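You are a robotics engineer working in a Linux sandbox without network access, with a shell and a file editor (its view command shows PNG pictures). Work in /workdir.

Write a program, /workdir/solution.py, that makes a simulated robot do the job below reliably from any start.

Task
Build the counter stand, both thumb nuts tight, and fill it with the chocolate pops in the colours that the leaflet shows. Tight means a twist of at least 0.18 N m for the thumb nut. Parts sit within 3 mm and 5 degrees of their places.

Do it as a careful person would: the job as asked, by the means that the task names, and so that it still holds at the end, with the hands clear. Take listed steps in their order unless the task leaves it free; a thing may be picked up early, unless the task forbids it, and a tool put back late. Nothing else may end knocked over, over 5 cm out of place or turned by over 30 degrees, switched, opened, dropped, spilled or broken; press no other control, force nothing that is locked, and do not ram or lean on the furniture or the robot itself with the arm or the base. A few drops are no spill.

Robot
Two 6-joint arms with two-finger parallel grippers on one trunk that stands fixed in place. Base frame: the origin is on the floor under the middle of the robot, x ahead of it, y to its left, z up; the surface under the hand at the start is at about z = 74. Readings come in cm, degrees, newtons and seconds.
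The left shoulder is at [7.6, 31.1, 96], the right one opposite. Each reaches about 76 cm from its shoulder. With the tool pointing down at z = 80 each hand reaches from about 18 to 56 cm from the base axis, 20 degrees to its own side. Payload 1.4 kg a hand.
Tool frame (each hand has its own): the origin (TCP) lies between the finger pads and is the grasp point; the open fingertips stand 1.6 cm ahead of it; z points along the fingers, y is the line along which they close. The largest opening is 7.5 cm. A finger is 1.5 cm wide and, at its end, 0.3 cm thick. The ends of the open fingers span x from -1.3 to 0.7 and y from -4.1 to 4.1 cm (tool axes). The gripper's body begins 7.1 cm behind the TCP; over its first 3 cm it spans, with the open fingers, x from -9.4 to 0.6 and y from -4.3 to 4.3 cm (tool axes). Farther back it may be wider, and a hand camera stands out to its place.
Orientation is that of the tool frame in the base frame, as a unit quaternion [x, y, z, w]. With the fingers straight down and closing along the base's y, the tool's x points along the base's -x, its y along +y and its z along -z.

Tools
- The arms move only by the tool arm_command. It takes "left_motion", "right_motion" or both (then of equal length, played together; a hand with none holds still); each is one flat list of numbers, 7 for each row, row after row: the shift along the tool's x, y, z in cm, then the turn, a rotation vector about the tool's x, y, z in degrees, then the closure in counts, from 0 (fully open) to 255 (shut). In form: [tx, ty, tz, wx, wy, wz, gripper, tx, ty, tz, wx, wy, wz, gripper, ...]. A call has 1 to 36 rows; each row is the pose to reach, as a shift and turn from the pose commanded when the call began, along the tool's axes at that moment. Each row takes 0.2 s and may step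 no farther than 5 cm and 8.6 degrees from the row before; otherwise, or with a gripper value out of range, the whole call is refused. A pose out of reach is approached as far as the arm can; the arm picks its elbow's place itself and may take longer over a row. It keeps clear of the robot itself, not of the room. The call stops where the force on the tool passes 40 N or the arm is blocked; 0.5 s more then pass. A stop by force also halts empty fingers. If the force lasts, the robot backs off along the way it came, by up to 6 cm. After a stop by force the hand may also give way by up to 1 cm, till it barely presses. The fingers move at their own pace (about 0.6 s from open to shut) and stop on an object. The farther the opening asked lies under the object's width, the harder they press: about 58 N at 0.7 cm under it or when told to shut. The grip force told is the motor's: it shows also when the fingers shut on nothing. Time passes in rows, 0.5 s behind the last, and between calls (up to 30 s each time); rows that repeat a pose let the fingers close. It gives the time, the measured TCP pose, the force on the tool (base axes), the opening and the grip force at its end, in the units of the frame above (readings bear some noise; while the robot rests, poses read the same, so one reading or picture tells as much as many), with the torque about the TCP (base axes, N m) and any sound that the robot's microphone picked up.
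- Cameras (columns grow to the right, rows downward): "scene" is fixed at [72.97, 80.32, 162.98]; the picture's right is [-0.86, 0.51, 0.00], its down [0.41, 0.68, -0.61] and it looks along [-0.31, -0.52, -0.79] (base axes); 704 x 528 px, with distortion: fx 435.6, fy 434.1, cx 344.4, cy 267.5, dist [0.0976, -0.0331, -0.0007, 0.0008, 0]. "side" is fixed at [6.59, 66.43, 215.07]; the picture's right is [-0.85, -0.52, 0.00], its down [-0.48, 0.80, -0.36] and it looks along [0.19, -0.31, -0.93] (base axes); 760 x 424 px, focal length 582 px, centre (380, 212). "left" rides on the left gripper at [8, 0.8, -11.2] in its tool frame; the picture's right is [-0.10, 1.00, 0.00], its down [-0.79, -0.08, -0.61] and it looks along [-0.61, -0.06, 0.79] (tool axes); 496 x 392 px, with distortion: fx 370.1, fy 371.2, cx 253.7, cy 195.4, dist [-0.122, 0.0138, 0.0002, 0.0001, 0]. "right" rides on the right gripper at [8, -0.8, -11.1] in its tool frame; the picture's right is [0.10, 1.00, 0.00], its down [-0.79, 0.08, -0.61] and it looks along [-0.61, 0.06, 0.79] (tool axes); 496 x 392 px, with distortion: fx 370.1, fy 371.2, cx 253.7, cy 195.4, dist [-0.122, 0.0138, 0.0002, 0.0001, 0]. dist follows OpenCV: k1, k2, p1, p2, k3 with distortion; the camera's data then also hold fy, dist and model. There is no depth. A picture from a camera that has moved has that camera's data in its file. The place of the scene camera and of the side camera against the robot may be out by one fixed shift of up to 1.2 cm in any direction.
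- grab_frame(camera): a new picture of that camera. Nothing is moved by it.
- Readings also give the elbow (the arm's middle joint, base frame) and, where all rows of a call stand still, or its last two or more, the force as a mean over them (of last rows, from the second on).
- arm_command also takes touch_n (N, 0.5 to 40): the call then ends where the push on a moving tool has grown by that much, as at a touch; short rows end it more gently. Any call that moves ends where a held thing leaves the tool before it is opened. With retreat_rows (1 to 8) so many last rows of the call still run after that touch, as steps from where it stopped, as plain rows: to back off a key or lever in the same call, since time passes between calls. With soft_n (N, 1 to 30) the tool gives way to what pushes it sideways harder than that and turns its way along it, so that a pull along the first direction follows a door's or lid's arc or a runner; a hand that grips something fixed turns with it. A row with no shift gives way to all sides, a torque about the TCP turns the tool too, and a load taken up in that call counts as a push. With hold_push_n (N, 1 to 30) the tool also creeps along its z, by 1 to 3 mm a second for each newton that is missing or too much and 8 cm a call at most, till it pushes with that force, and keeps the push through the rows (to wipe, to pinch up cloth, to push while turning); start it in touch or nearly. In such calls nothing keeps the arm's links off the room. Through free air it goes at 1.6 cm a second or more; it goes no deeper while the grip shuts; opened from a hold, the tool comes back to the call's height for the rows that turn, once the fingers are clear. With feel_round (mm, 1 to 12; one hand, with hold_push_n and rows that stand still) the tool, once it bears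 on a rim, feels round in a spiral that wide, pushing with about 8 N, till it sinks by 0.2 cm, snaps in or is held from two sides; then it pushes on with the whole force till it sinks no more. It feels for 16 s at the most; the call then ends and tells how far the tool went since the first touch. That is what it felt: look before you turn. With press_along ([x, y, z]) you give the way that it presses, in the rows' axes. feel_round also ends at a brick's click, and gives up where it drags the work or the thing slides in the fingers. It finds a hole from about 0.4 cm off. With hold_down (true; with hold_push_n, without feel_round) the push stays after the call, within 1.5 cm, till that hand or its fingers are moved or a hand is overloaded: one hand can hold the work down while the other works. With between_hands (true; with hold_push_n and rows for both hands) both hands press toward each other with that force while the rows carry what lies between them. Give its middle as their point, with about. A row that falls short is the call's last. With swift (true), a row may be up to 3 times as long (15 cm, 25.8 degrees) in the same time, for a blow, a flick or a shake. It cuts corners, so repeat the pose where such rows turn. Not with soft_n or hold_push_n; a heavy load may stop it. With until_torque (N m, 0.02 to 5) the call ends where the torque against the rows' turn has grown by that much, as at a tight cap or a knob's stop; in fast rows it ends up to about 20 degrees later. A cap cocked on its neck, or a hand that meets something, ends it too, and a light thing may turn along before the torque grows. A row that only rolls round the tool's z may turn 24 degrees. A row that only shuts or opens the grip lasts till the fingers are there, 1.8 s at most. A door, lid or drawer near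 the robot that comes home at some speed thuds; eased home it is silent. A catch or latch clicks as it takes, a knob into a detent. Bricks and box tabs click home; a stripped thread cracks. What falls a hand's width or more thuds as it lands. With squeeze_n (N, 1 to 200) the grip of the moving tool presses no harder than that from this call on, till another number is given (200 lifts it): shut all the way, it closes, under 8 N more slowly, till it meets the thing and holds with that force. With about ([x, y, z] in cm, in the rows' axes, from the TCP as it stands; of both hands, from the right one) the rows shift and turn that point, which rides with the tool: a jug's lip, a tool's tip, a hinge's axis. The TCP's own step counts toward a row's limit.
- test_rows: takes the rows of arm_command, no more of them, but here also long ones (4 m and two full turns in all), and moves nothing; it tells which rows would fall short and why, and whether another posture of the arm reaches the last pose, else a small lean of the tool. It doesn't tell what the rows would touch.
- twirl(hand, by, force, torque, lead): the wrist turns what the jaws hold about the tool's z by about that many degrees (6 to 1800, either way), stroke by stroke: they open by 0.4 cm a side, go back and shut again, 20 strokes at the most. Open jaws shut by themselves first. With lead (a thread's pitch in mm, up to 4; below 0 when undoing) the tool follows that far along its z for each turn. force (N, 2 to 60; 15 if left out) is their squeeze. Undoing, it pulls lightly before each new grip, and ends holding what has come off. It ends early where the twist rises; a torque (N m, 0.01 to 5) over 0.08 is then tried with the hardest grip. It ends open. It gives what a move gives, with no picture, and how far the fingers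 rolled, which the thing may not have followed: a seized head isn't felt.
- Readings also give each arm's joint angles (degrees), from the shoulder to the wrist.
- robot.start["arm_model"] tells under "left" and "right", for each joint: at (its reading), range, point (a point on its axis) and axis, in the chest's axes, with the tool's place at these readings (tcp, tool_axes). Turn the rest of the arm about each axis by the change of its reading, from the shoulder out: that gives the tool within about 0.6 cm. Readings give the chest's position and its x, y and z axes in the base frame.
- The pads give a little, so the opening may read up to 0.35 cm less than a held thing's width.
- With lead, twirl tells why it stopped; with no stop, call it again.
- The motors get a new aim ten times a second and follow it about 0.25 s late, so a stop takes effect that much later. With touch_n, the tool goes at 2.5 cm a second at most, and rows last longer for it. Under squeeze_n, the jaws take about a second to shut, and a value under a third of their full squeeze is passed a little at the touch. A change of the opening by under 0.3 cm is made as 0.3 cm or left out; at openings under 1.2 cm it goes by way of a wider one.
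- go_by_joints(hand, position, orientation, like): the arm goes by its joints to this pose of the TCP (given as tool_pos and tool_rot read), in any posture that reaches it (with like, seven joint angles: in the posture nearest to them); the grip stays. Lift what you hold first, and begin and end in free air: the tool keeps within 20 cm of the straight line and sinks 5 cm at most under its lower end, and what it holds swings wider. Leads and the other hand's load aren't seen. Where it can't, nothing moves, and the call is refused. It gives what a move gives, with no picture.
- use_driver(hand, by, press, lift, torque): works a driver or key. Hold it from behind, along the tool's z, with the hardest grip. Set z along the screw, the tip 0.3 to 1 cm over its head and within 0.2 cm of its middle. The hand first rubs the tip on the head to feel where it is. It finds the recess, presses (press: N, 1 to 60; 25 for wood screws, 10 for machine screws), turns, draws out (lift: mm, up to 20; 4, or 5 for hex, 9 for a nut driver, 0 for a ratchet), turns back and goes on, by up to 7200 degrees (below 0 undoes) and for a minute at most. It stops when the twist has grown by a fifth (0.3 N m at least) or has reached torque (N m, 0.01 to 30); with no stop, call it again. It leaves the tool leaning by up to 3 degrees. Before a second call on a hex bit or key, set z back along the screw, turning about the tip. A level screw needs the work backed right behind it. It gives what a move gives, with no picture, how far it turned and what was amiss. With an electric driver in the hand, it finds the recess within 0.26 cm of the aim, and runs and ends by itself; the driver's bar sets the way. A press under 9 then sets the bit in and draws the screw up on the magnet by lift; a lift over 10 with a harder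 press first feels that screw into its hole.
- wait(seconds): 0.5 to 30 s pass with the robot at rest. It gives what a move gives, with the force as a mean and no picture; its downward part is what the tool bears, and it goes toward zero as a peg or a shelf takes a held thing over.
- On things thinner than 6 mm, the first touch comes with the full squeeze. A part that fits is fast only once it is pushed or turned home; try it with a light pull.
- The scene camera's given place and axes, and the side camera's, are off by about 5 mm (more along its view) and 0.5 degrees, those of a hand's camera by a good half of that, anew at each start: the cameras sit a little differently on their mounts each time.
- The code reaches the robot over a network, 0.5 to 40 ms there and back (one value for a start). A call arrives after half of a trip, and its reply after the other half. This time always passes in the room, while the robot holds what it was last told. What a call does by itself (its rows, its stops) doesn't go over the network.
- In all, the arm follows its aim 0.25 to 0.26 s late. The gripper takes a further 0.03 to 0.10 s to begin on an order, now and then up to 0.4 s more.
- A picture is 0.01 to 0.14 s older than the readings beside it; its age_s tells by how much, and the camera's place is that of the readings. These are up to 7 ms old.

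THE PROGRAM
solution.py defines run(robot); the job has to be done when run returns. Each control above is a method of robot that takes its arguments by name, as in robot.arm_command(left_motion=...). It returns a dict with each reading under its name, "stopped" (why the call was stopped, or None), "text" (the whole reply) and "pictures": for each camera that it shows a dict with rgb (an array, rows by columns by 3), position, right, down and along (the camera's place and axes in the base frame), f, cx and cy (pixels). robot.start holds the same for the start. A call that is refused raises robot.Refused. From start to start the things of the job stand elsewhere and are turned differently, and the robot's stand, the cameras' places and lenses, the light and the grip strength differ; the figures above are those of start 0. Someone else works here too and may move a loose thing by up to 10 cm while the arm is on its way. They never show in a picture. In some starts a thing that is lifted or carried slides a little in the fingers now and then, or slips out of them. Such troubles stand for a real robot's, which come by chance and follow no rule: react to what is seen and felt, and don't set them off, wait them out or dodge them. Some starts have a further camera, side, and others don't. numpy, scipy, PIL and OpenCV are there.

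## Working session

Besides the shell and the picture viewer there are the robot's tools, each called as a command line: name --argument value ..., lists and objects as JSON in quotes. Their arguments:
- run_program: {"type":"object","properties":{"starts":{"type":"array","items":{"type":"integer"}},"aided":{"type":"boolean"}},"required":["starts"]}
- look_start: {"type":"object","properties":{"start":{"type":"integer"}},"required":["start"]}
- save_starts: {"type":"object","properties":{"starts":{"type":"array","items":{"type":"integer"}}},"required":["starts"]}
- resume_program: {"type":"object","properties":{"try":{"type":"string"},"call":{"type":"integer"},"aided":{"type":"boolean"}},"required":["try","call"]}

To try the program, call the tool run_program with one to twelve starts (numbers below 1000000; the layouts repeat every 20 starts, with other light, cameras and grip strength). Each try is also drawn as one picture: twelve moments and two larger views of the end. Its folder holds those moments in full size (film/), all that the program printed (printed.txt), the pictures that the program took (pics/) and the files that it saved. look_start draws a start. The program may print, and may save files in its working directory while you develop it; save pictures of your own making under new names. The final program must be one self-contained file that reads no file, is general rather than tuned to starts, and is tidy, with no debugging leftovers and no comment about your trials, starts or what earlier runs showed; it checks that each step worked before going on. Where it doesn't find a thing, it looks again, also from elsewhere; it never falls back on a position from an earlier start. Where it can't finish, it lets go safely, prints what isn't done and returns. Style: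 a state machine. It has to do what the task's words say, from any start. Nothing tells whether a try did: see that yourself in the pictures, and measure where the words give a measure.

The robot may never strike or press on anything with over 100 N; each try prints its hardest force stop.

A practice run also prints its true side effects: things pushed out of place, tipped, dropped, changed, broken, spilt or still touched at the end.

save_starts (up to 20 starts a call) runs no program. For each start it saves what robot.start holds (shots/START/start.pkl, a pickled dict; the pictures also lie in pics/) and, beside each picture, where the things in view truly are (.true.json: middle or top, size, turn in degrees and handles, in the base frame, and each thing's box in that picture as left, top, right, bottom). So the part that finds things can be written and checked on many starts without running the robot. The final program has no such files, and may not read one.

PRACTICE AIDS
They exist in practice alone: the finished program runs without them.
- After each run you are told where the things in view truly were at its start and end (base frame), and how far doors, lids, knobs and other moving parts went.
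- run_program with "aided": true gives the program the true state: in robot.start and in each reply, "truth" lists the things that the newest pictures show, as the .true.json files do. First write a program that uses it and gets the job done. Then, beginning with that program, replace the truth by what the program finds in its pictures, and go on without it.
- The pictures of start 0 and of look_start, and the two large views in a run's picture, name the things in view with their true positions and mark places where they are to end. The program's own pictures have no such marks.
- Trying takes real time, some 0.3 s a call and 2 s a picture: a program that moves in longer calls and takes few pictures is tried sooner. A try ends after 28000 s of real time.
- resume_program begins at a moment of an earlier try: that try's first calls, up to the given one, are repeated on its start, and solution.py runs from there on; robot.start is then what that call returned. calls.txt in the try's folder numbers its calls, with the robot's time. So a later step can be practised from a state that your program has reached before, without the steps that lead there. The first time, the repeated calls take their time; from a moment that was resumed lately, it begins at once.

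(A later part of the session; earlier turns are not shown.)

```bash
cd /workdir; cat src/p4.py
```

```text
# ---------------------------------------------------------------------------- room and clearance

# A box or, if round, a cylinder about z, with half sizes and grown by a radius.
Solid = namedtuple('Solid', 'pose half radius round')
FAR = 3.0


class Unknown(Solid):
    """Room that things not yet found may take."""


def block(T, half_x, half_y, low, high):
    return Solid(T @ pose(p=[0, 0, (low + high) / 2]), np.array([half_x, half_y, (high - low) / 2]), 0, False)


def post(T, x, y, radius, low, high):
    return Solid(T @ pose(p=[x, y, (low + high) / 2]), np.array([radius, radius, (high - low) / 2]), 0, True)


def globe(centre, radius):
    return Solid(pose(p=centre), np.zeros(3), radius, False)


def solids_of(kind, T):
    if kind in FLAVOURS:
        return [globe(T[:3, 3], BALL + 0.05), post(T, 0, 0, STICK_RADIUS, -STICK, 0)]
    if kind in ROUND:
        radius, half = ROUND[kind]
        return [post(T, 0, 0, radius, -half, half)]
    if kind == 'shelf':
        return [block(T, 2, 14.8, -0.5, 0.5)] + [post(T, 0, y, 0.7, 0, 0.5 + SOCKET) for y in SHELF_ROW]
    if kind == 'base':
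        return ([block(T, 7, 15, 0, BASE_TOP)] + [post(T, -ROW_X, y, 0.7, 0, BASE_TOP + SOCKET) for y in BASE_ROW]
                + [post(T, ROW_X, y, 0.4, 0, ROD_TOP) for y in (ROD_Y, -ROD_Y)])
    if kind == 'leaflet':
        return [block(T @ PAGE @ pose(p=10 * EX), 10, 21.2, -1, 30)]
    if kind == 'rest':
        return [block(T, 0.6, 9.6, 0, 1.2)] + [block(T @ pose(p=y * EY), 2.5, 0.6, 0, 1.2) for y in (9, -9)]
    return [block(T, 4.8, 12.5, 0, 2.6)]


def spheres_of(kind):
    """Spheres that cover a thing while it is carried, in its own frame."""
    if kind == 'shelf':
        return np.vstack([grid([-1.1, 1.1], np.linspace(-14, 14, 19), [0], [1.1]), vec(0, SHELF_ROW, 1.5, 1.1)])
    if kind in FLAVOURS:
        return np.vstack([[0, 0, 0, BALL], vec(0, 0, np.linspace(-2, 0.3 - STICK, 6), 0.4)])
    return vec(0, 0, [-1.6, 0, 1.6], 1.45) if kind == 'pillar' else vec(0, 0, [0], 1.55)


class Thing:
    """Something on the table, and how well it was made out. A pop is whole if its stick was seen."""

    def __init__(self, kind, T, merit=1.0):
        self.kind, self.pose, self.merit, self.whole = kind, T, merit, True

    @property
    def point(self):
        return self.pose[:3, 3]

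    @property
    def solids(self):
        return solids_of(self.kind, self.pose)


def clearance(spheres, solids, floor=TABLE):
    """The least distance, up to FAR, of each set of spheres (..., n, 4) from the solids and the table."""
    rows = spheres.reshape(-1, 4)
    least = np.minimum(rows[:, 2] - rows[:, 3] - floor, FAR)
    low, high = rows[:, :3].T - rows[:, 3] - FAR, rows[:, :3].T + rows[:, 3] + FAR
    lowest, highest = low.min(1, initial=np.inf), high.max(1, initial=-np.inf)
    for solid in solids:
        centre, extent = solid.pose[:3, 3], np.abs(solid.pose[:3, :3]) @ solid.half + solid.radius
        if (centre + extent < lowest).any() or (centre - extent > highest).any():
            continue
        near = np.flatnonzero(low[2] < centre[2] + extent[2])
        for axis in (1, 0):
            near = near[(low[axis, near] < centre[axis] + extent[axis]) & (high[axis, near] > centre[axis] - extent[axis])]
        local = np.abs((rows[near, :3] - centre) @ solid.pose[:3, :3])
        out = vec(norm(local[:, :2]), local[:, 2]) - solid.half[1:] if solid.round else local - solid.half
        distance = norm(np.maximum(out, 0)) + np.minimum(out.max(1), 0) - solid.radius - rows[near, 3]
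        least[near] = np.minimum(least[near], distance)
    return least.reshape(spheres.shape[:-1]).min(-1)


def distance(point, solids):
    return clearance(np.append(point, 0)[None], solids, 0)


def in_sight(eyes, points, solids, spare=0.2):
    """Which eyes (n x 3) have a free line to which points (m x 3)."""
    steps = np.array([0.8, 1.3, 1.9, 2.6, 3.4, 4.3, 5.3, 6.4, 7.6, 9, 10.5, 12, 14, 16, 18, 20, 23, 26])
    lines = eyes[:, None] - points
    probes = points[:, None] + unit(lines)[:, :, None] * np.minimum(steps, norm(lines)[..., None])[..., None]
    return clearance(np.concatenate([probes, np.full(probes.shape[:-1] + (1,), spare)], -1), solids, 0) > 0


def place_spheres(T, spheres):
    centres = apply(T, spheres[:, :3])
    return np.concatenate([centres, np.broadcast_to(spheres[:, 3:], centres.shape[:-1] + (1,))], -1)


def finger_spheres(gap):
    rows = [(1.44, 0.16, -0.5, 0.52, 3), (0.8, 0.21, -0.95, 0.5, 3), (0, 0.27, -1.5, 0.45, 4),
            (-1, 0.35, -2.2, 0.4, 4), (-2.2, 0.52, -2.9, 0.2, 4), (-3.6, 0.8, -4.6, -0.1, 4), (-5.9, 1.2, -9.2, -0.4, 6)]
    return np.vstack([vec(np.linspace(back, front, count), side * (gap / 2 + radius), z, radius)
                      for z, radius, back, front, count in rows for side in (1, -1)])


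PALM_SPHERES = np.vstack([
    grid(np.linspace(-8.3, -0.5, 4), np.linspace(-3.3, 3.3, 4), [-8.2], [1.4]),
    vec(-4.4, 0, [-11, -14, -17], 3.2), [[-8, 0, -10, 2.2]], vec([0.5, 2.2, 3.9, 5.6], 0, -12, 0.9)])
ROBOT_BODY = [block(flat(-2, 0), 18, 46, 6, 16), post(flat(-8, 0), 0, 0, 5, 0, 75), block(flat(-2, 0), 14, 14, 55, 80)]


def hand_spheres(hand, gap):
    camera = np.append(apply(camera_mount(hand), [0, 0, -1]), 1.8)
    return np.vstack([finger_spheres(gap), PALM_SPHERES, camera])


def link_spheres(hand, q):
    """Spheres over the upper arm (the first four), the forearm and the wrist."""
    frames = joint_frames(hand, q)
    return np.concatenate([
        place_spheres(frames[1], vec(0, 0, [0, 8, 16, 24], 4.8)),
        place_spheres(frames[2], vec([3, 9, 15, 20, 24.5], 0, 6, 4.2)),
        place_spheres(frames[3], vec([4, 7.4, 7.4], 0, [3, 4.5, 0], [3.5, 3.8, 3.5]))], -2)


# ------------------------------------------------------------------------------ driving the arms

OPEN, SHUT, NO_LOAD = 7.5, 0.4, np.zeros((0, 4))
PARKED = {hand: np.array([55.0 * SIDE[hand], -25, 15, 65, 0, 0]) for hand in HANDS}


def closure(gap):
    """The gripper count that leaves this opening."""
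    return int(np.clip(round(253 - gap / 0.0301), 0, 255)) if 0 < gap < OPEN else 255 * (gap <= 0)


def straight(A, B, step=0.5):
    """Poses on the straight way from A to B, both included."""
    twist = twist_to(A, B)
    count = int(max(norm(twist[3:]), norm(twist[:3]) / 3) / step) + 2
    return twisted(A, np.linspace(0, 1, count)[:, None] * twist)


def joint_line(stops, step=2.5):
    parts = [np.linspace(a, b, int(np.abs(b - a).max() / step) + 2)[1:] for a, b in zip(stops, stops[1:])]
    return np.vstack([stops[0]] + parts)


def effort(a, b):
    """About how many seconds it takes from one posture to another."""
    return norm((b - a) * [1.3, 1.2, 1.2, 0.8, 1, 1]) / 45


class Rig:
    """The two arms and their cameras, spoken to in true poses."""

    def __init__(self, robot):
        self.robot, self.reply, self.calibration = robot, robot.start, Calibration()
        self.aim = {hand: self.read_pose(hand) for hand in HANDS}
        self.grip = {hand: closure(self.gap(hand) + 0.1) for hand in HANDS}
        self.load = {hand: NO_LOAD for hand in HANDS}
        self.lenses, self.rested = {}, True

    def read_pose(self, hand):
        return pose(Rotation.from_quat(self.reply[hand + '_tool_rot']).as_matrix(), self.reply[hand + '_tool_pos'])

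    def q(self, hand):
        return inverse(hand, self.read_pose(hand))[0]

    def tool(self, hand):
        return self.calibration.tool(hand, self.q(hand))

    def posture(self, hand, T):
        return self.calibration.joints(hand, T)[0]

    def gap(self, hand):
        return self.reply[hand + '_finger_gap']

    def twist(self, hand):
        """The torque on the tool about the upright."""
        return self.reply[hand + '_moment'][2]

    def spheres(self, hand, q=None, gap=None, load=None):
        """Spheres over an arm and what it holds; by default as it stands now."""
        q = self.q(hand) if q is None else q
        own = [hand_spheres(hand, self.gap(hand) if gap is None else gap), self.load[hand] if load is None else load]
        return np.concatenate([link_spheres(hand, q), place_spheres(self.calibration.tool(hand, q), np.vstack(own))], -2)

    def arm_solids(self, hand, spare=1.5):
        """An arm as an obstacle to the other one."""
        coarse = np.vstack([vec([0, -1.5, -2, -7, -2, -7], [0, 0, 3, 3, -3, -3], [0, -3, -7, -7, -7, -7], 3.5),
                            [[-4.4, 0, -13, 4], [8.5, 0, -12, 2], [3.5, 0, -12, 2]], self.load[hand]])
        spheres = np.vstack([link_spheres(hand, self.q(hand)), place_spheres(self.tool(hand), coarse)])
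        return [globe(s[:3], s[3] + spare) for s in spheres]

    def room(self, hand, q, solids, gap=None, load=None):
        """The clearance of postures from the solids, the robot's body and the own upper arm."""
        spheres = self.spheres(hand, q, gap, load)
        own = norm(spheres[..., :3, None, :3] - spheres[..., None, 12:, :3]) - 5.5 - spheres[..., None, 12:, 3]
        return np.minimum(clearance(spheres[..., 2:, :], solids + ROBOT_BODY), own.min((-1, -2)))

    def send(self, hand, poses, **options):
        """Plays poses, as the arm reads them, one in each row. Tells whether all were played."""
        for first in range(0, len(poses), 36):
            batch = poses[first:first + 36]
            steps = inv(self.aim[hand]) @ batch
            rows = np.column_stack([steps[:, :3, 3], rotvec(steps[:, :3, :3]), np.full(len(batch), self.grip[hand])])
            self.reply = self.robot.arm_command(**{hand + '_motion': rows.ravel().tolist()}, **options)
            self.aim[hand], self.rested = batch[-1], False
            if self.reply['stopped']:
                self.aim[hand] = self.read_pose(hand)
                return False
        return True

    def follow(self, hand, path, pace=1.0, **options):
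        """Moves through a dense path of postures at a share of the top speed, easing in and out."""
        poses = np.concatenate([self.aim[hand][None], forward(hand, path)])
        twists = twist_to(poses[:-1], poses[1:])
        swings = np.abs(np.diff(inverse(hand, poses)[0][:, :4], axis=0)).max(1)
        spans = np.max([norm(twists[:, 3:]) / 4.6, norm(twists[:, :3]) / 8, swings / 7], 0) + 1e-9
        marks = np.append(0, np.cumsum(spans))
        speed = np.ones(1)
        while len(speed) < 2 or speed.sum() * pace < marks[-1]:
            rows = np.arange(len(speed) + 1)
            speed = np.minimum(1, 0.3 * (1 + np.minimum(rows, rows[::-1])))
        wanted = np.cumsum(speed) / speed.sum() * marks[-1]
        at = np.minimum(np.searchsorted(marks, wanted) - 1, len(spans) - 1)
        return self.send(hand, twisted(poses[at], twists[at] * ((wanted - marks[at]) / spans[at])[:, None]), **options)

    def resync(self, hand):
        """In free air, takes the arm's aim to be where the arm is."""
        self.aim[hand] = self.read_pose(hand)

    def aimed(self, hand):
        """The true pose that the arm is aiming at."""
        return self.calibration.tool(hand, inverse(hand, self.aim[hand])[0])

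    def trace(self, hand, poses, pace=0.4, **options):
        return self.follow(hand, self.calibration.joints(hand, poses)[0], pace, **options)

    def slide(self, hand, T, pace=0.4, **options):
        """Moves the aim in a straight line to the true pose T."""
        return self.trace(hand, straight(self.aimed(hand), T)[1:], pace, **options)

    def settle(self, hand, T, points, tolerance, tries=8):
        """In free air, nudges the arm until the given points of the tool lie as they do at T."""
        for attempt in range(tries + 1):
            now = self.tool(hand)
            miss = norm((apply(now, points) - apply(T, points)) * [1, 1, 0.4]).max()
            if miss < tolerance or attempt == tries:
                return miss
            self.resync(hand)
            self.slide(hand, twisted(now, twist_to(now, T) * (1 if attempt == 0 else 0.7)), 0.3)

    def set_gap(self, hand, gap, squeeze=200):
        self.grip[hand] = closure(gap)
        self.send(hand, self.aim[hand][None], squeeze_n=squeeze)
        return self.gap(hand)

    def route(self, hand, goal, solids):
        """A dense free path of postures from the present one to the goal, or None."""
        start = self.q(hand)
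        groups = [[solid for solid in solids if isinstance(solid, Unknown) == unknown] for unknown in (False, True)]
        groups = [(group, self.room(hand, np.array([start, goal]), group)) for group in groups if group]

        def raised(q):
            T = self.calibration.tool(hand, q)
            inward = unit((shoulder(hand) - T[:3, 3]) * [1, 1, 0])
            shifts = np.array([up * EZ + back * inward for up in (4, 9, 16) for back in (0, 4, 10)])
            options, margin = self.calibration.joints(hand, shifted(T, shifts))
            return [[]] + [[option] for option in options[margin > 0]]

        middles = RNG.uniform([-25, -35, -35, 0, -30, -30], [25, 25, 35, 85, 30, 30], (12, 6))
        middles[:, [0, 5]] += (start + goal)[[0, 5]] / 2
        middles = [[]] + [[q] for q in np.clip(middles, JOINT_LOW + 3, JOINT_HIGH - 3)]
        routes = [[start] + a + m + b + [goal] for a in raised(start) for m in middles for b in raised(goal)]
        routes.sort(key=lambda stops: sum(effort(a, b) + 0.2 for a, b in zip(stops, stops[1:])))
        tips, known = self.calibration.tool(hand, np.array([start, goal]))[:, :3, 3], {}

        def spare(a, b):
            """The least clearance on a leg, apart from what is owed to the tightness of the ends."""
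            key = a.tobytes() + b.tobytes()
            if key not in known:
                path = joint_line([a, b], 1.8)
                away = norm(self.calibration.tool(hand, path)[:, None, :3, 3] - tips)
                rooms = [(self.room(hand, path, group), (ends - 0.15 + 0.2 * away).min(1)) for group, ends in groups]
                known[key] = min(room[room < owed].min(initial=FAR) for room, owed in rooms)
            return known[key]

        for needed in (1.8, 0.7):
            for stops in routes:
                if all(spare(a, b) > needed for a, b in zip(stops, stops[1:])):
                    return joint_line(stops)
        return None

    def reach(self, hand, goal, solids, pace=1.0):
        """Goes to a posture through free air, if there is a way; the other arm makes room if it has to."""
        other = OTHER[hand]
        blocked = clearance(self.spheres(hand, goal), self.arm_solids(other), 0) < 0.5
        path = None if blocked else self.route(hand, goal, solids + self.arm_solids(other))
        if path is None and not len(self.load[other]) and effort(self.q(other), PARKED[other]) > 0.2:
            if self.go_along(other, self.route(other, PARKED[other], solids + self.arm_solids(hand))):
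                path = self.route(hand, goal, solids + self.arm_solids(other))
        return self.go_along(hand, path, pace)

    def travel(self, hand, goal, solids, pace=1.0):
        if not self.reach(hand, goal, solids, pace):
            raise Setback('no free way for the %s arm' % hand)

    def park(self, hand, solids):
        if effort(self.q(hand), PARKED[hand]) > 0.2:
            self.travel(hand, PARKED[hand], solids)

    def go_along(self, hand, path, pace=1.0):
        if path is None:
            return False
        self.resync(hand)
        if not self.follow(hand, path[1:], pace):
            raise Setback('the %s arm was stopped: %s' % (hand, self.reply['stopped']))
        return True

    def rest(self):
        """Lets the arms come to rest, if they have just moved."""
        if not self.rested:
            self.reply, self.rested = self.robot.wait(seconds=0.5), True

    def picture(self, hand):
        self.rest()
        data = self.robot.grab_frame(camera=hand)['pictures'][hand]
        lens = self.lenses.setdefault(hand, Lens(data))
        lens.learn_table(data['rgb'])
        q, model = self.q(hand), self.calibration
        picture = Picture(data['rgb'], lens, hand, q, self.gap(hand), model.camera(hand, q), model.camera_doubt(hand, q))
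        picture.blockers = self.spheres(OTHER[hand], load=NO_LOAD)
        return picture

    def viewpoints(self, hand, target, near, far, lowest=25, count=3000):
        """Random postures in which the camera has the target in the free top of its picture."""
        rise = np.arcsin(RNG.uniform(np.sin(np.radians(lowest)), 1, count))
        back = heading(RNG.uniform(0, 360, count)) * np.cos(rise)[:, None] + EZ * np.sin(rise)[:, None]
        cameras = along(target + back * RNG.uniform(near, far, (count, 1)), -back, RNG.normal(size=(count, 3)))
        cameras = cameras @ pose(rot(vec(RNG.uniform(-17, -11, count), RNG.uniform(-10, 10, count), 0)))
        q, margin = self.calibration.joints(hand, cameras @ inv(self.calibration.lens(hand)))
        easy = (margin > 4) & (np.abs(q[:, 0]) < 78)
        return q[easy], cameras[easy]
```

```bash
cd /workdir; cat src/p7.py
```

```text
# ------------------------------------------------------------------------------------- handling

SQUEEZE = {'pillar': 25, 'nut': 40, 'shelf': 40, 'stick': 30, 'slack': 3, **dict.fromkeys(FLAVOURS, 5)}
LEAD = np.array([1, 1, 1, 0.4, 0.4, 0])

# A nut drops onto its rod to LEAD_IN above its seat and turns about THREAD degrees from there.
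# Twists are in N m; TIGHT leaves a margin over the 0.18 asked for, yet does not swing the stand.
LEAD_IN, THREAD, SNUG, TIGHT = 0.7, 2000, 0.11, 0.3
FINGERTIPS = vec(0, [-1.5, 1.5], 1.2)

# The points of a thing, in its own frame, that have to find a rod or a socket.
PROBES = {'pillar': vec(0, 0, [-PILLAR_HEIGHT / 2]), 'nut': vec(0, 0, [-NUT_HEIGHT / 2]),
          'shelf': vec(0, [ROD_Y, -ROD_Y], -SHELF_THICK / 2), **dict.fromkeys(FLAVOURS, vec(0, 0, [-STICK]))}


class Hold:
    """A thing in a hand: its pose in the tool's frame, its width there, the opening, and where it came from."""

    def __init__(self, hand, kind, grip, width, gap, origin):
        self.hand, self.kind, self.grip, self.width, self.gap, self.origin = hand, kind, grip, width, gap, origin

    @property
    def by_ball(self):
        return self.kind in FLAVOURS and self.width > BALL

    def square(self):
        """Makes the grip such as the flat pads force it to be, and gives the doubt that is left about it."""
        if self.kind != 'shelf':
            axis = self.grip[:3, 2] * ([1, 1, 1] if self.by_ball else [1, 0, 1])
            self.grip = along(self.grip[:3, 3] * [1, 0, 1], axis, self.grip[:3, 0])
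        turn = [4, 6, 4] if self.by_ball else [1.5, 3, 1.5] if self.kind == 'shelf' else [0.6, 3, 0.6]
        return spread(turn, [0.3, 0.1, 0.3])


class Hands:
    """Taking things and putting them."""

    def __init__(self, rig, scene, planner):
        self.rig, self.scene, self.planner = rig, scene, planner
        self.hold = None

    def own_picture(self, hand):
        """A picture that tells where things are against the hand itself."""
        picture = self.rig.picture(hand)
        picture.doubt = Calibration.SCATTER
        return picture

    def find_again(self, hand, thing):
        """Corrects the pose of a loose thing that lies before the hand."""
        doubt = spread([3, 3, 5], [0.45] * 3) if thing.kind in FLAVOURS else spread([0.7, 0.7, 2], [0.5, 0.5, 0.2])
        seen, merit = refit([self.own_picture(hand)], thing.kind, thing.pose, doubt, 22)
        if merit < 0.3:
            raise Setback('the %s is not where it was' % thing.kind)
        thing.pose = seen

    def lookout(self, hand, ready, thing):
        """The pose, at or above the one ready for a grip, from which the hand's camera sees most of the thing."""
        rig, rises = self.rig, np.arange(0, 7.0)
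        poses, solids = shifted(ready, vec(0, 0, rises)), self.scene.solids(thing)
        q, margin = rig.calibration.joints(hand, poses)
        cameras, spheres = rig.calibration.camera(hand, q), place_spheres(thing.pose, spheres_of(thing.kind))
        shown = self.scene.share_in_view(hand, cameras, spheres[:, :3]) & in_sight(cameras[:, :3, 3], spheres[:, :3], solids, 0.5)
        free = np.logical_and.accumulate((margin > 1) & (rig.room(hand, q, solids) > 0.2))
        return poses[np.argmax(free * (1 + np.average(shown, 1, spheres[:, 3]) - 0.03 * rises))]

    def pick(self, thing, plan):
        rig, scene, hand, expected = self.rig, self.scene, plan.hand, thing.pose
        tool, back = expected @ inv(plan.grip), pose(p=-BACK_OFF * EZ)
        self.planner.tried.append(tool)
        rig.set_gap(hand, plan.width + SPARE_GAP)
        rig.travel(hand, rig.posture(hand, self.lookout(hand, tool @ back, thing)), scene.solids(), 0.8)
        self.find_again(hand, thing)
        twist = twist_to(expected, thing.pose)
        tool = shifted(turned(tool, twist[:3] * EZ, expected[:3, 3]), twist[3:])
        rig.resync(hand)
        rig.trace(hand, np.concatenate([straight(rig.tool(hand), tool @ back), straight(tool @ back, tool)[1:]]), 0.3)
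        rig.settle(hand, tool, FINGERTIPS, 0.12, 3)
        gap = rig.set_gap(hand, 0, SQUEEZE[thing.kind if plan.width > 1 else 'stick'])
        if abs(gap - plan.width + 0.1) > 0.3:
            raise Setback('the fingers did not close on the %s' % thing.kind)
        grip = inv(rig.tool(hand)) @ thing.pose
        grip[1, 3] = plan.grip[1, 3]
        self.hold = Hold(hand, thing.kind, grip, plan.width, gap, thing.pose)
        scene.loose.remove(thing)
        rig.load[hand] = place_spheres(grip, spheres_of(thing.kind))
        self.withdraw(hand, 3)
        self.measure_in_hand()
        self.planner.tried.pop()

    def withdraw(self, hand, least=0):
        """Draws a hand out from among the things until there is room round it; straight up if it holds one."""
        rig, tool = self.rig, self.rig.tool(hand)
        ways = EZ[None] if len(rig.load[hand]) else unit([-tool[:3, 2], EZ - tool[:3, 2], EZ])
        lengths = np.arange(0, 11, 0.5)
        poses = shifted(tool, ways[:, None] * lengths[:, None])
        q, margin = rig.calibration.joints(hand, poses)
        room = np.minimum(rig.room(hand, q, self.scene.solids()), 1) + 0.05 * np.minimum(margin, 0)
        way = room[:, :10].mean(1).argmax()
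        end = np.argmax(np.where(lengths < least, -np.inf, room[way] - 0.03 * lengths))
        if end:
            rig.slide(hand, poses[way, end], 0.25)

    def holding(self):
        """Whether the thing is still in the hand; forgets it if not."""
        hold = self.hold
        if hold and abs(self.rig.gap(hold.hand) - hold.gap) > min(0.45, hold.gap / 2):
            self.hold, self.rig.load[hold.hand] = None, NO_LOAD
        return self.hold is not None

    def check_hold(self):
        kind = self.hold.kind
        if not self.holding():
            raise Setback('the %s left the hand' % kind)

    def measure_in_hand(self):
        self.measure([self.own_picture(self.hold.hand)])

    def measure(self, pictures):
        """Sees how the thing sits in the hand, and looks farther afield if it seems to have slid."""
        self.check_hold()
        rig, hold = self.rig, self.hold
        tool, best = rig.tool(hold.hand), (None, 0)
        axes = np.kron(np.eye(2), tool[:3, :3])
        doubt = axes @ hold.square() @ axes.T
        for scale in (1, 2.2):
            if best[1] < 0.45:
                seen, merit = refit(pictures, hold.kind, tool @ hold.grip, scale ** 2 * doubt, 14 * scale)
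                best = (seen, merit) if merit > 1.2 * best[1] else best
        if best[1] < 0.2:
            raise Setback('the %s is not seen in the hand' % hold.kind)
        hold.grip = inv(tool) @ best[0]
        rig.load[hold.hand] = place_spheres(hold.grip, spheres_of(hold.kind))

    def plan_put(self, place):
        hold = self.hold
        return self.planner.puts(hold.hand, hold.grip[None], np.array([hold.width]), np.zeros(1), place, self.scene.solids(), 0)

    def station_watcher(self):
        """Brings the free hand's camera to where it sees the held thing from the side, and the stand."""
        rig, scene, hold = self.rig, self.scene, self.hold
        hand, T = OTHER[hold.hand], rig.tool(hold.hand) @ hold.grip
        probes = apply(T, PROBES[hold.kind])
        focus = np.vstack([probes, probes - EZ * 1.2, probes + EZ * 1.2, T[:3, 3] + 1.6 * EZ])
        rim = apply(scene.stand, grid([-7.5, 7.5], np.linspace(-15.5, 15.5, 6), [BASE_TOP]))
        postures, cameras = rig.viewpoints(hand, (2 * focus.mean(0) + rim.mean(0)) / 3, 22, 55, 15)
        eyes, arm = cameras[:, :3, 3], rig.spheres(hold.hand, load=NO_LOAD)
        shown = [scene.share_in_view(hand, cameras, points) & ~hidden(eyes[:, None], points, arm) for points in (focus, rim)]
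        lines = eyes - probes.mean(0)
        own = unit(rig.calibration.camera(hold.hand, rig.q(hold.hand))[:3, 3] - probes.mean(0))
        merits = (80 * (shown[0] & in_sight(eyes, focus, scene.solids(), 0)).mean(1) + 30 * shown[1].mean(1)
                  + 25 * norm(np.cross(unit(lines), own)) - 15 * np.abs(unit(lines)[:, 2] - 0.5) - 0.7 * norm(lines)
                  - 1.5 * effort(rig.q(hand), postures))
        scene.go_to_best(hand, postures, merits, scene.unexplored() + rig.arm_solids(hold.hand, 3))

    def look_at_work(self, hand):
        """Pictures from the watching hand and the working hand."""
        held = [Thing(self.hold.kind, self.rig.tool(hand) @ self.hold.grip)] if self.hold else []
        pictures = self.scene.update([self.scene.look(h, held) for h in (OTHER[hand], hand)])
        if all(p.on_stand is None for p in pictures):
            raise Setback('the stand is not where it was')
        return pictures

    def above(self, seat, height):
        """The tool pose that holds the thing so high above a seat given in the stand's frame."""
        return shifted(self.scene.stand @ seat, height * EZ) @ inv(self.hold.grip)

    def bring(self, place):
        """Carries the thing over its place. Gives the place in the stand's frame, with the spin chosen."""
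        rig, scene, hand = self.rig, self.scene, self.hold.hand
        plan = self.plan_put(place)
        if plan is None:
            raise Setback('the %s cannot be put from this grip' % self.hold.kind)
        seat = inv(scene.stand) @ plan.target
        if rig.gap(OTHER[hand]) > 1:
            rig.set_gap(OTHER[hand], SHUT)
        rig.travel(hand, rig.posture(hand, self.above(seat, place.entry + HOVER + 0.4)), scene.solids(), 0.6)
        self.station_watcher()
        return seat

    def line_up(self, seat, height):
        """Holds the thing true above its seat, as two cameras see it."""
        rig, hold = self.rig, self.hold
        for _ in range(4):
            self.measure(self.look_at_work(hold.hand))
            tool, probes = self.above(seat, height), apply(hold.grip, PROBES[hold.kind])
            twist = twist_to(rig.tool(hold.hand), tool)
            if norm(twist[:3]) < 2.5 and norm(twist[3:] * [1, 1, 0.5]) < 0.6:
                return
            rig.settle(hold.hand, tool, probes, 0.2, 2)

    def miss(self, goal):
        """The twist that is wanting to a goal, its shift taken halfway between the hand and the held thing's end."""
        now, probes = self.rig.tool(self.hold.hand), apply(self.hold.grip, PROBES[self.hold.kind])
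        error = twist_to(now, goal)
        error[3:] = 0.5 * error[3:] + 0.5 * (apply(goal, probes) - apply(now, probes)).mean(0)
        return error

    def lower(self, goal, mouth, run_up=0.6):
        """Sinks the tool on the upright line to a goal, slowest about the height of the mouth.

        Ends there or where the tool is held up, and gives the height that is left.
        """
        rig, hand, trail = self.rig, self.hold.hand, []
        lead = np.clip(twist_to(rig.tool(hand), rig.aimed(hand)), -LEAD, LEAD)
        while True:
            self.check_hold()
            height, level = (T[2, 3] - goal[2, 3] for T in (rig.tool(hand), rig.aimed(hand)))
            trail.append((level, height))
            earlier = [then for aim, then in trail if level + 0.7 < aim <= trail[0][0] - run_up]
            if height < -0.15 or height - level > 1.5 or earlier and earlier[-1] - height < 0.2:
                return height
            lead = np.clip(lead + 0.6 * self.miss(goal) * (len(trail) > 1), -LEAD, LEAD)
            step = np.clip(0.5 * min(abs(level - mouth), max(level, 0)), 0.25, 1.0)
            rig.slide(hand, shifted(twisted(goal, lead), (level - step) * EZ), 0.3)

    def rub(self, goal):
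        """Draws the held thing to and fro, star-wise, over the rod that holds it up. Tells whether it sank."""
        rig, hand = self.rig, self.hold.hand
        centre, top, misses = rig.aimed(hand), rig.tool(hand)[2, 3], [np.zeros(3)]
        for turn, reach in enumerate(np.linspace(0.4, 0.9, 10)):
            rig.slide(hand, shifted(centre, reach * heading(165 * turn)), 0.07)
            self.check_hold()
            if rig.tool(hand)[2, 3] < top - 0.25:
                return True
            misses.append(self.miss(goal)[3:] * [1, 1, 0])
            centre = shifted(centre, 0.2 * (misses[-1] + misses[-2]))
        return False

    def in_socket(self, seat):
        """Whether the cameras see the stick of the held pop down in the socket of its seat."""
        self.measure(self.look_at_work(self.hold.hand))
        point = (SOCKET - STICK) * EZ
        miss = apply(self.rig.tool(self.hold.hand) @ self.hold.grip, point) - apply(self.scene.stand @ seat, point)
        return norm(miss[:2]) < 0.6 and miss[2] < 0.7

    def let_go(self):
        rig, hold = self.rig, self.hold
        now, aim = rig.tool(hold.hand), rig.aimed(hold.hand)
        rig.slide(hold.hand, shifted(now, max(aim[2, 3] - now[2, 3], -0.15) * EZ))
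        rig.set_gap(hold.hand, hold.width + RELEASE_GAP)
        self.hold, rig.load[hold.hand] = None, NO_LOAD
        rig.slide(hold.hand, rig.tool(hold.hand) @ pose(p=-3.4 * EZ), 0.3)

    def insert(self, place):
        """Brings the held thing onto its rod or into its socket. Gives its seat in the stand's frame."""
        rig, hold = self.rig, self.hold
        seat, mouth = self.bring(place), place.entry
        near = {'nut': 0.22, 'pillar': mouth - 1.5}.get(hold.kind, 0.35)
        for attempt in range(5):
            self.line_up(seat, mouth + HOVER)
            goal = shifted(self.above(seat, 0), 0.15 * heading(120 * attempt) * (attempt > 1))
            rig.resync(hold.hand)
            left = self.lower(goal, mouth)
            while left > near and hold.kind not in FLAVOURS and self.rub(goal):
                left = self.lower(goal, mouth, 0)
            if hold.kind == 'pillar' and 0.35 < left < near:
                rig.set_gap(hold.hand, 0, SQUEEZE['slack'])
                self.lower(goal, mouth, 0)
            self.scene.calibration.new_place(0.15)
            if self.in_socket(seat) if hold.kind in FLAVOURS else left < near:
                return seat
            rig.slide(hold.hand, shifted(goal, (mouth + HOVER + 0.4) * EZ), 0.2)
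        raise Setback('the %s did not go in' % hold.kind)

    def set_down(self, place):
        """Sets the held thing down on the table."""
        rig, scene, hold = self.rig, self.scene, self.hold
        plan = self.plan_put(place)
        if plan is None:
            raise Setback('the %s cannot be set down from this grip' % hold.kind)
        rig.travel(hold.hand, rig.posture(hold.hand, shifted(plan.target @ inv(hold.grip), 2.5 * EZ)), scene.solids(), 0.6)
        self.measure_in_hand()
        rig.resync(hold.hand)
        self.lower(plan.target @ inv(hold.grip), 0)
        thing = Thing(hold.kind, plan.target)
        scene.loose.append(thing)
        self.let_go()
        self.find_again(hold.hand, thing)

    def nut_height(self, hand, slot):
        """How high the hand's camera sees a nut above its seat."""
        scene, nut = self.scene, self.scene.mounted[slot]
        scene.calibration.new_place(0.2)
        picture = scene.look(hand)
        seen, merit = refit([picture], 'nut', scene.stand @ nut.pose, spread([1] * 3, [0.06, 0.06, 0.25]), 14)
        if merit < 0.2:
            raise Setback('the nut is not seen on its rod')
        nut.pose = pose(p=[slot.x, slot.y, seen[2, 3] - TABLE])
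        return nut.point[2] - slot.z

    def wind(self, hand, first, centre, span, press, idling):
        """One stroke on a nut, in small steps once it is snug. Tells whether the nut came tight.

        Idling lists the twists read while the nut ran free, which are the arm's own friction.
        """
        rig, angle, twists, wary, tight = self.rig, 0, [0], 0, False
        rig.settle(hand, first, FINGERTIPS, 0.15, 2)
        if abs(rig.set_gap(hand, 0, SQUEEZE['nut']) - NUT_WIDTH) > 0.3:
            raise Setback('the fingers did not close on the nut')
        while angle < span - 1 and not tight:
            arc = np.linspace(angle, min(angle + (2.5 if wary else 75), span), 15)[1:]
            poses = shifted(turned(first, vec(0, 0, -arc), centre), -press * EZ)
            whole = rig.trace(hand, poses, 0.8, until_torque=1.0 if wary else 0.15)
            reached = (bearing(first[:3, 1]) - bearing(rig.tool(hand)[:3, 1]) + 30) % 360 - 30
            angle = arc[-1] if whole else max(reached, angle + 0.5)
            if whole and not wary:
                idling.append(rig.twist(hand))
            twists.append(rig.twist(hand) - np.median(idling))
            wary = 5 if twists[-1] > SNUG or not whole else max(wary - 1, 0)
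            tight = min(twists[-2:]) > TIGHT or min(twists[-6:]) > 0.7 * TIGHT
            if rig.gap(hand) < NUT_WIDTH - 0.35:
                raise Setback('the fingers slid off the nut')
        rig.slide(hand, shifted(rig.tool(hand), 0.3 * EZ))
        rig.set_gap(hand, NUT_WIDTH + STROKE_GAP)
        return tight

    def screw(self, slot):
        """Runs a nut down its rod, stroke by stroke, until it is tight."""
        rig, scene, seat = self.rig, self.scene, np.array(slot[1:4])
        hand, first, span = self.planner.stroke(apply(scene.stand, seat), scene.solids(but=slot))
        first, height, idling = inv(scene.stand) @ first, LEAD_IN, [0.04]
        rig.park(OTHER[hand], scene.solids())
        rig.set_gap(hand, NUT_WIDTH + STROKE_GAP)
        rig.travel(hand, rig.posture(hand, scene.stand @ first @ pose(p=-BACK_OFF * EZ)), scene.solids(), 0.8)
        self.nut_height(hand, slot)
        rig.resync(hand)
        rig.slide(hand, scene.stand @ shifted(first, (height + 0.3) * EZ), 0.3)
        for _ in range(int(1.7 * THREAD / span) + 1):
            height = np.clip((height - LEAD_IN * span / THREAD + self.nut_height(hand, slot)) / 2, 0, LEAD_IN)
            start = shifted(first, height * EZ)
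            if self.wind(hand, scene.stand @ start, apply(scene.stand, seat), span, 0.4 * height, idling):
                break
            back = shifted(turned(start, vec(0, 0, np.linspace(-span, 0, 45)[1:]), seat), 0.3 * EZ)
            if not rig.trace(hand, scene.stand @ back, 1.0, until_torque=0.25):
                raise Setback('the open fingers caught on something')
        else:
            raise Setback('the nut does not come tight')
        rig.slide(hand, rig.tool(hand) @ pose(p=-3.4 * EZ), 0.3)
        scene.calibration.new_place(0.5)
        if self.nut_height(hand, slot) > 0.35:
            raise Setback('the nut is stuck above the shelf')

    def free(self):
        """After a setback: opens fingers that have caught something by chance, and draws both hands back."""
        rig = self.rig
        for hand in HANDS:
            if rig.grip[hand] == closure(0) and not (self.holding() and self.hold.hand == hand):
                rig.set_gap(hand, rig.gap(hand) + RELEASE_GAP)
            self.withdraw(hand, 4 * (rig.tool(hand)[2, 3] < TABLE + SHELF_TOP + STICK + 3))

    def give_up(self):
        """Lowers a thing that is still held onto whatever is under it, and lets it go."""
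        if self.holding():
            tool = self.rig.tool(self.hold.hand)
            self.lower(shifted(tool, (TABLE - tool[2, 3]) * EZ), 0)
            self.let_go()
```

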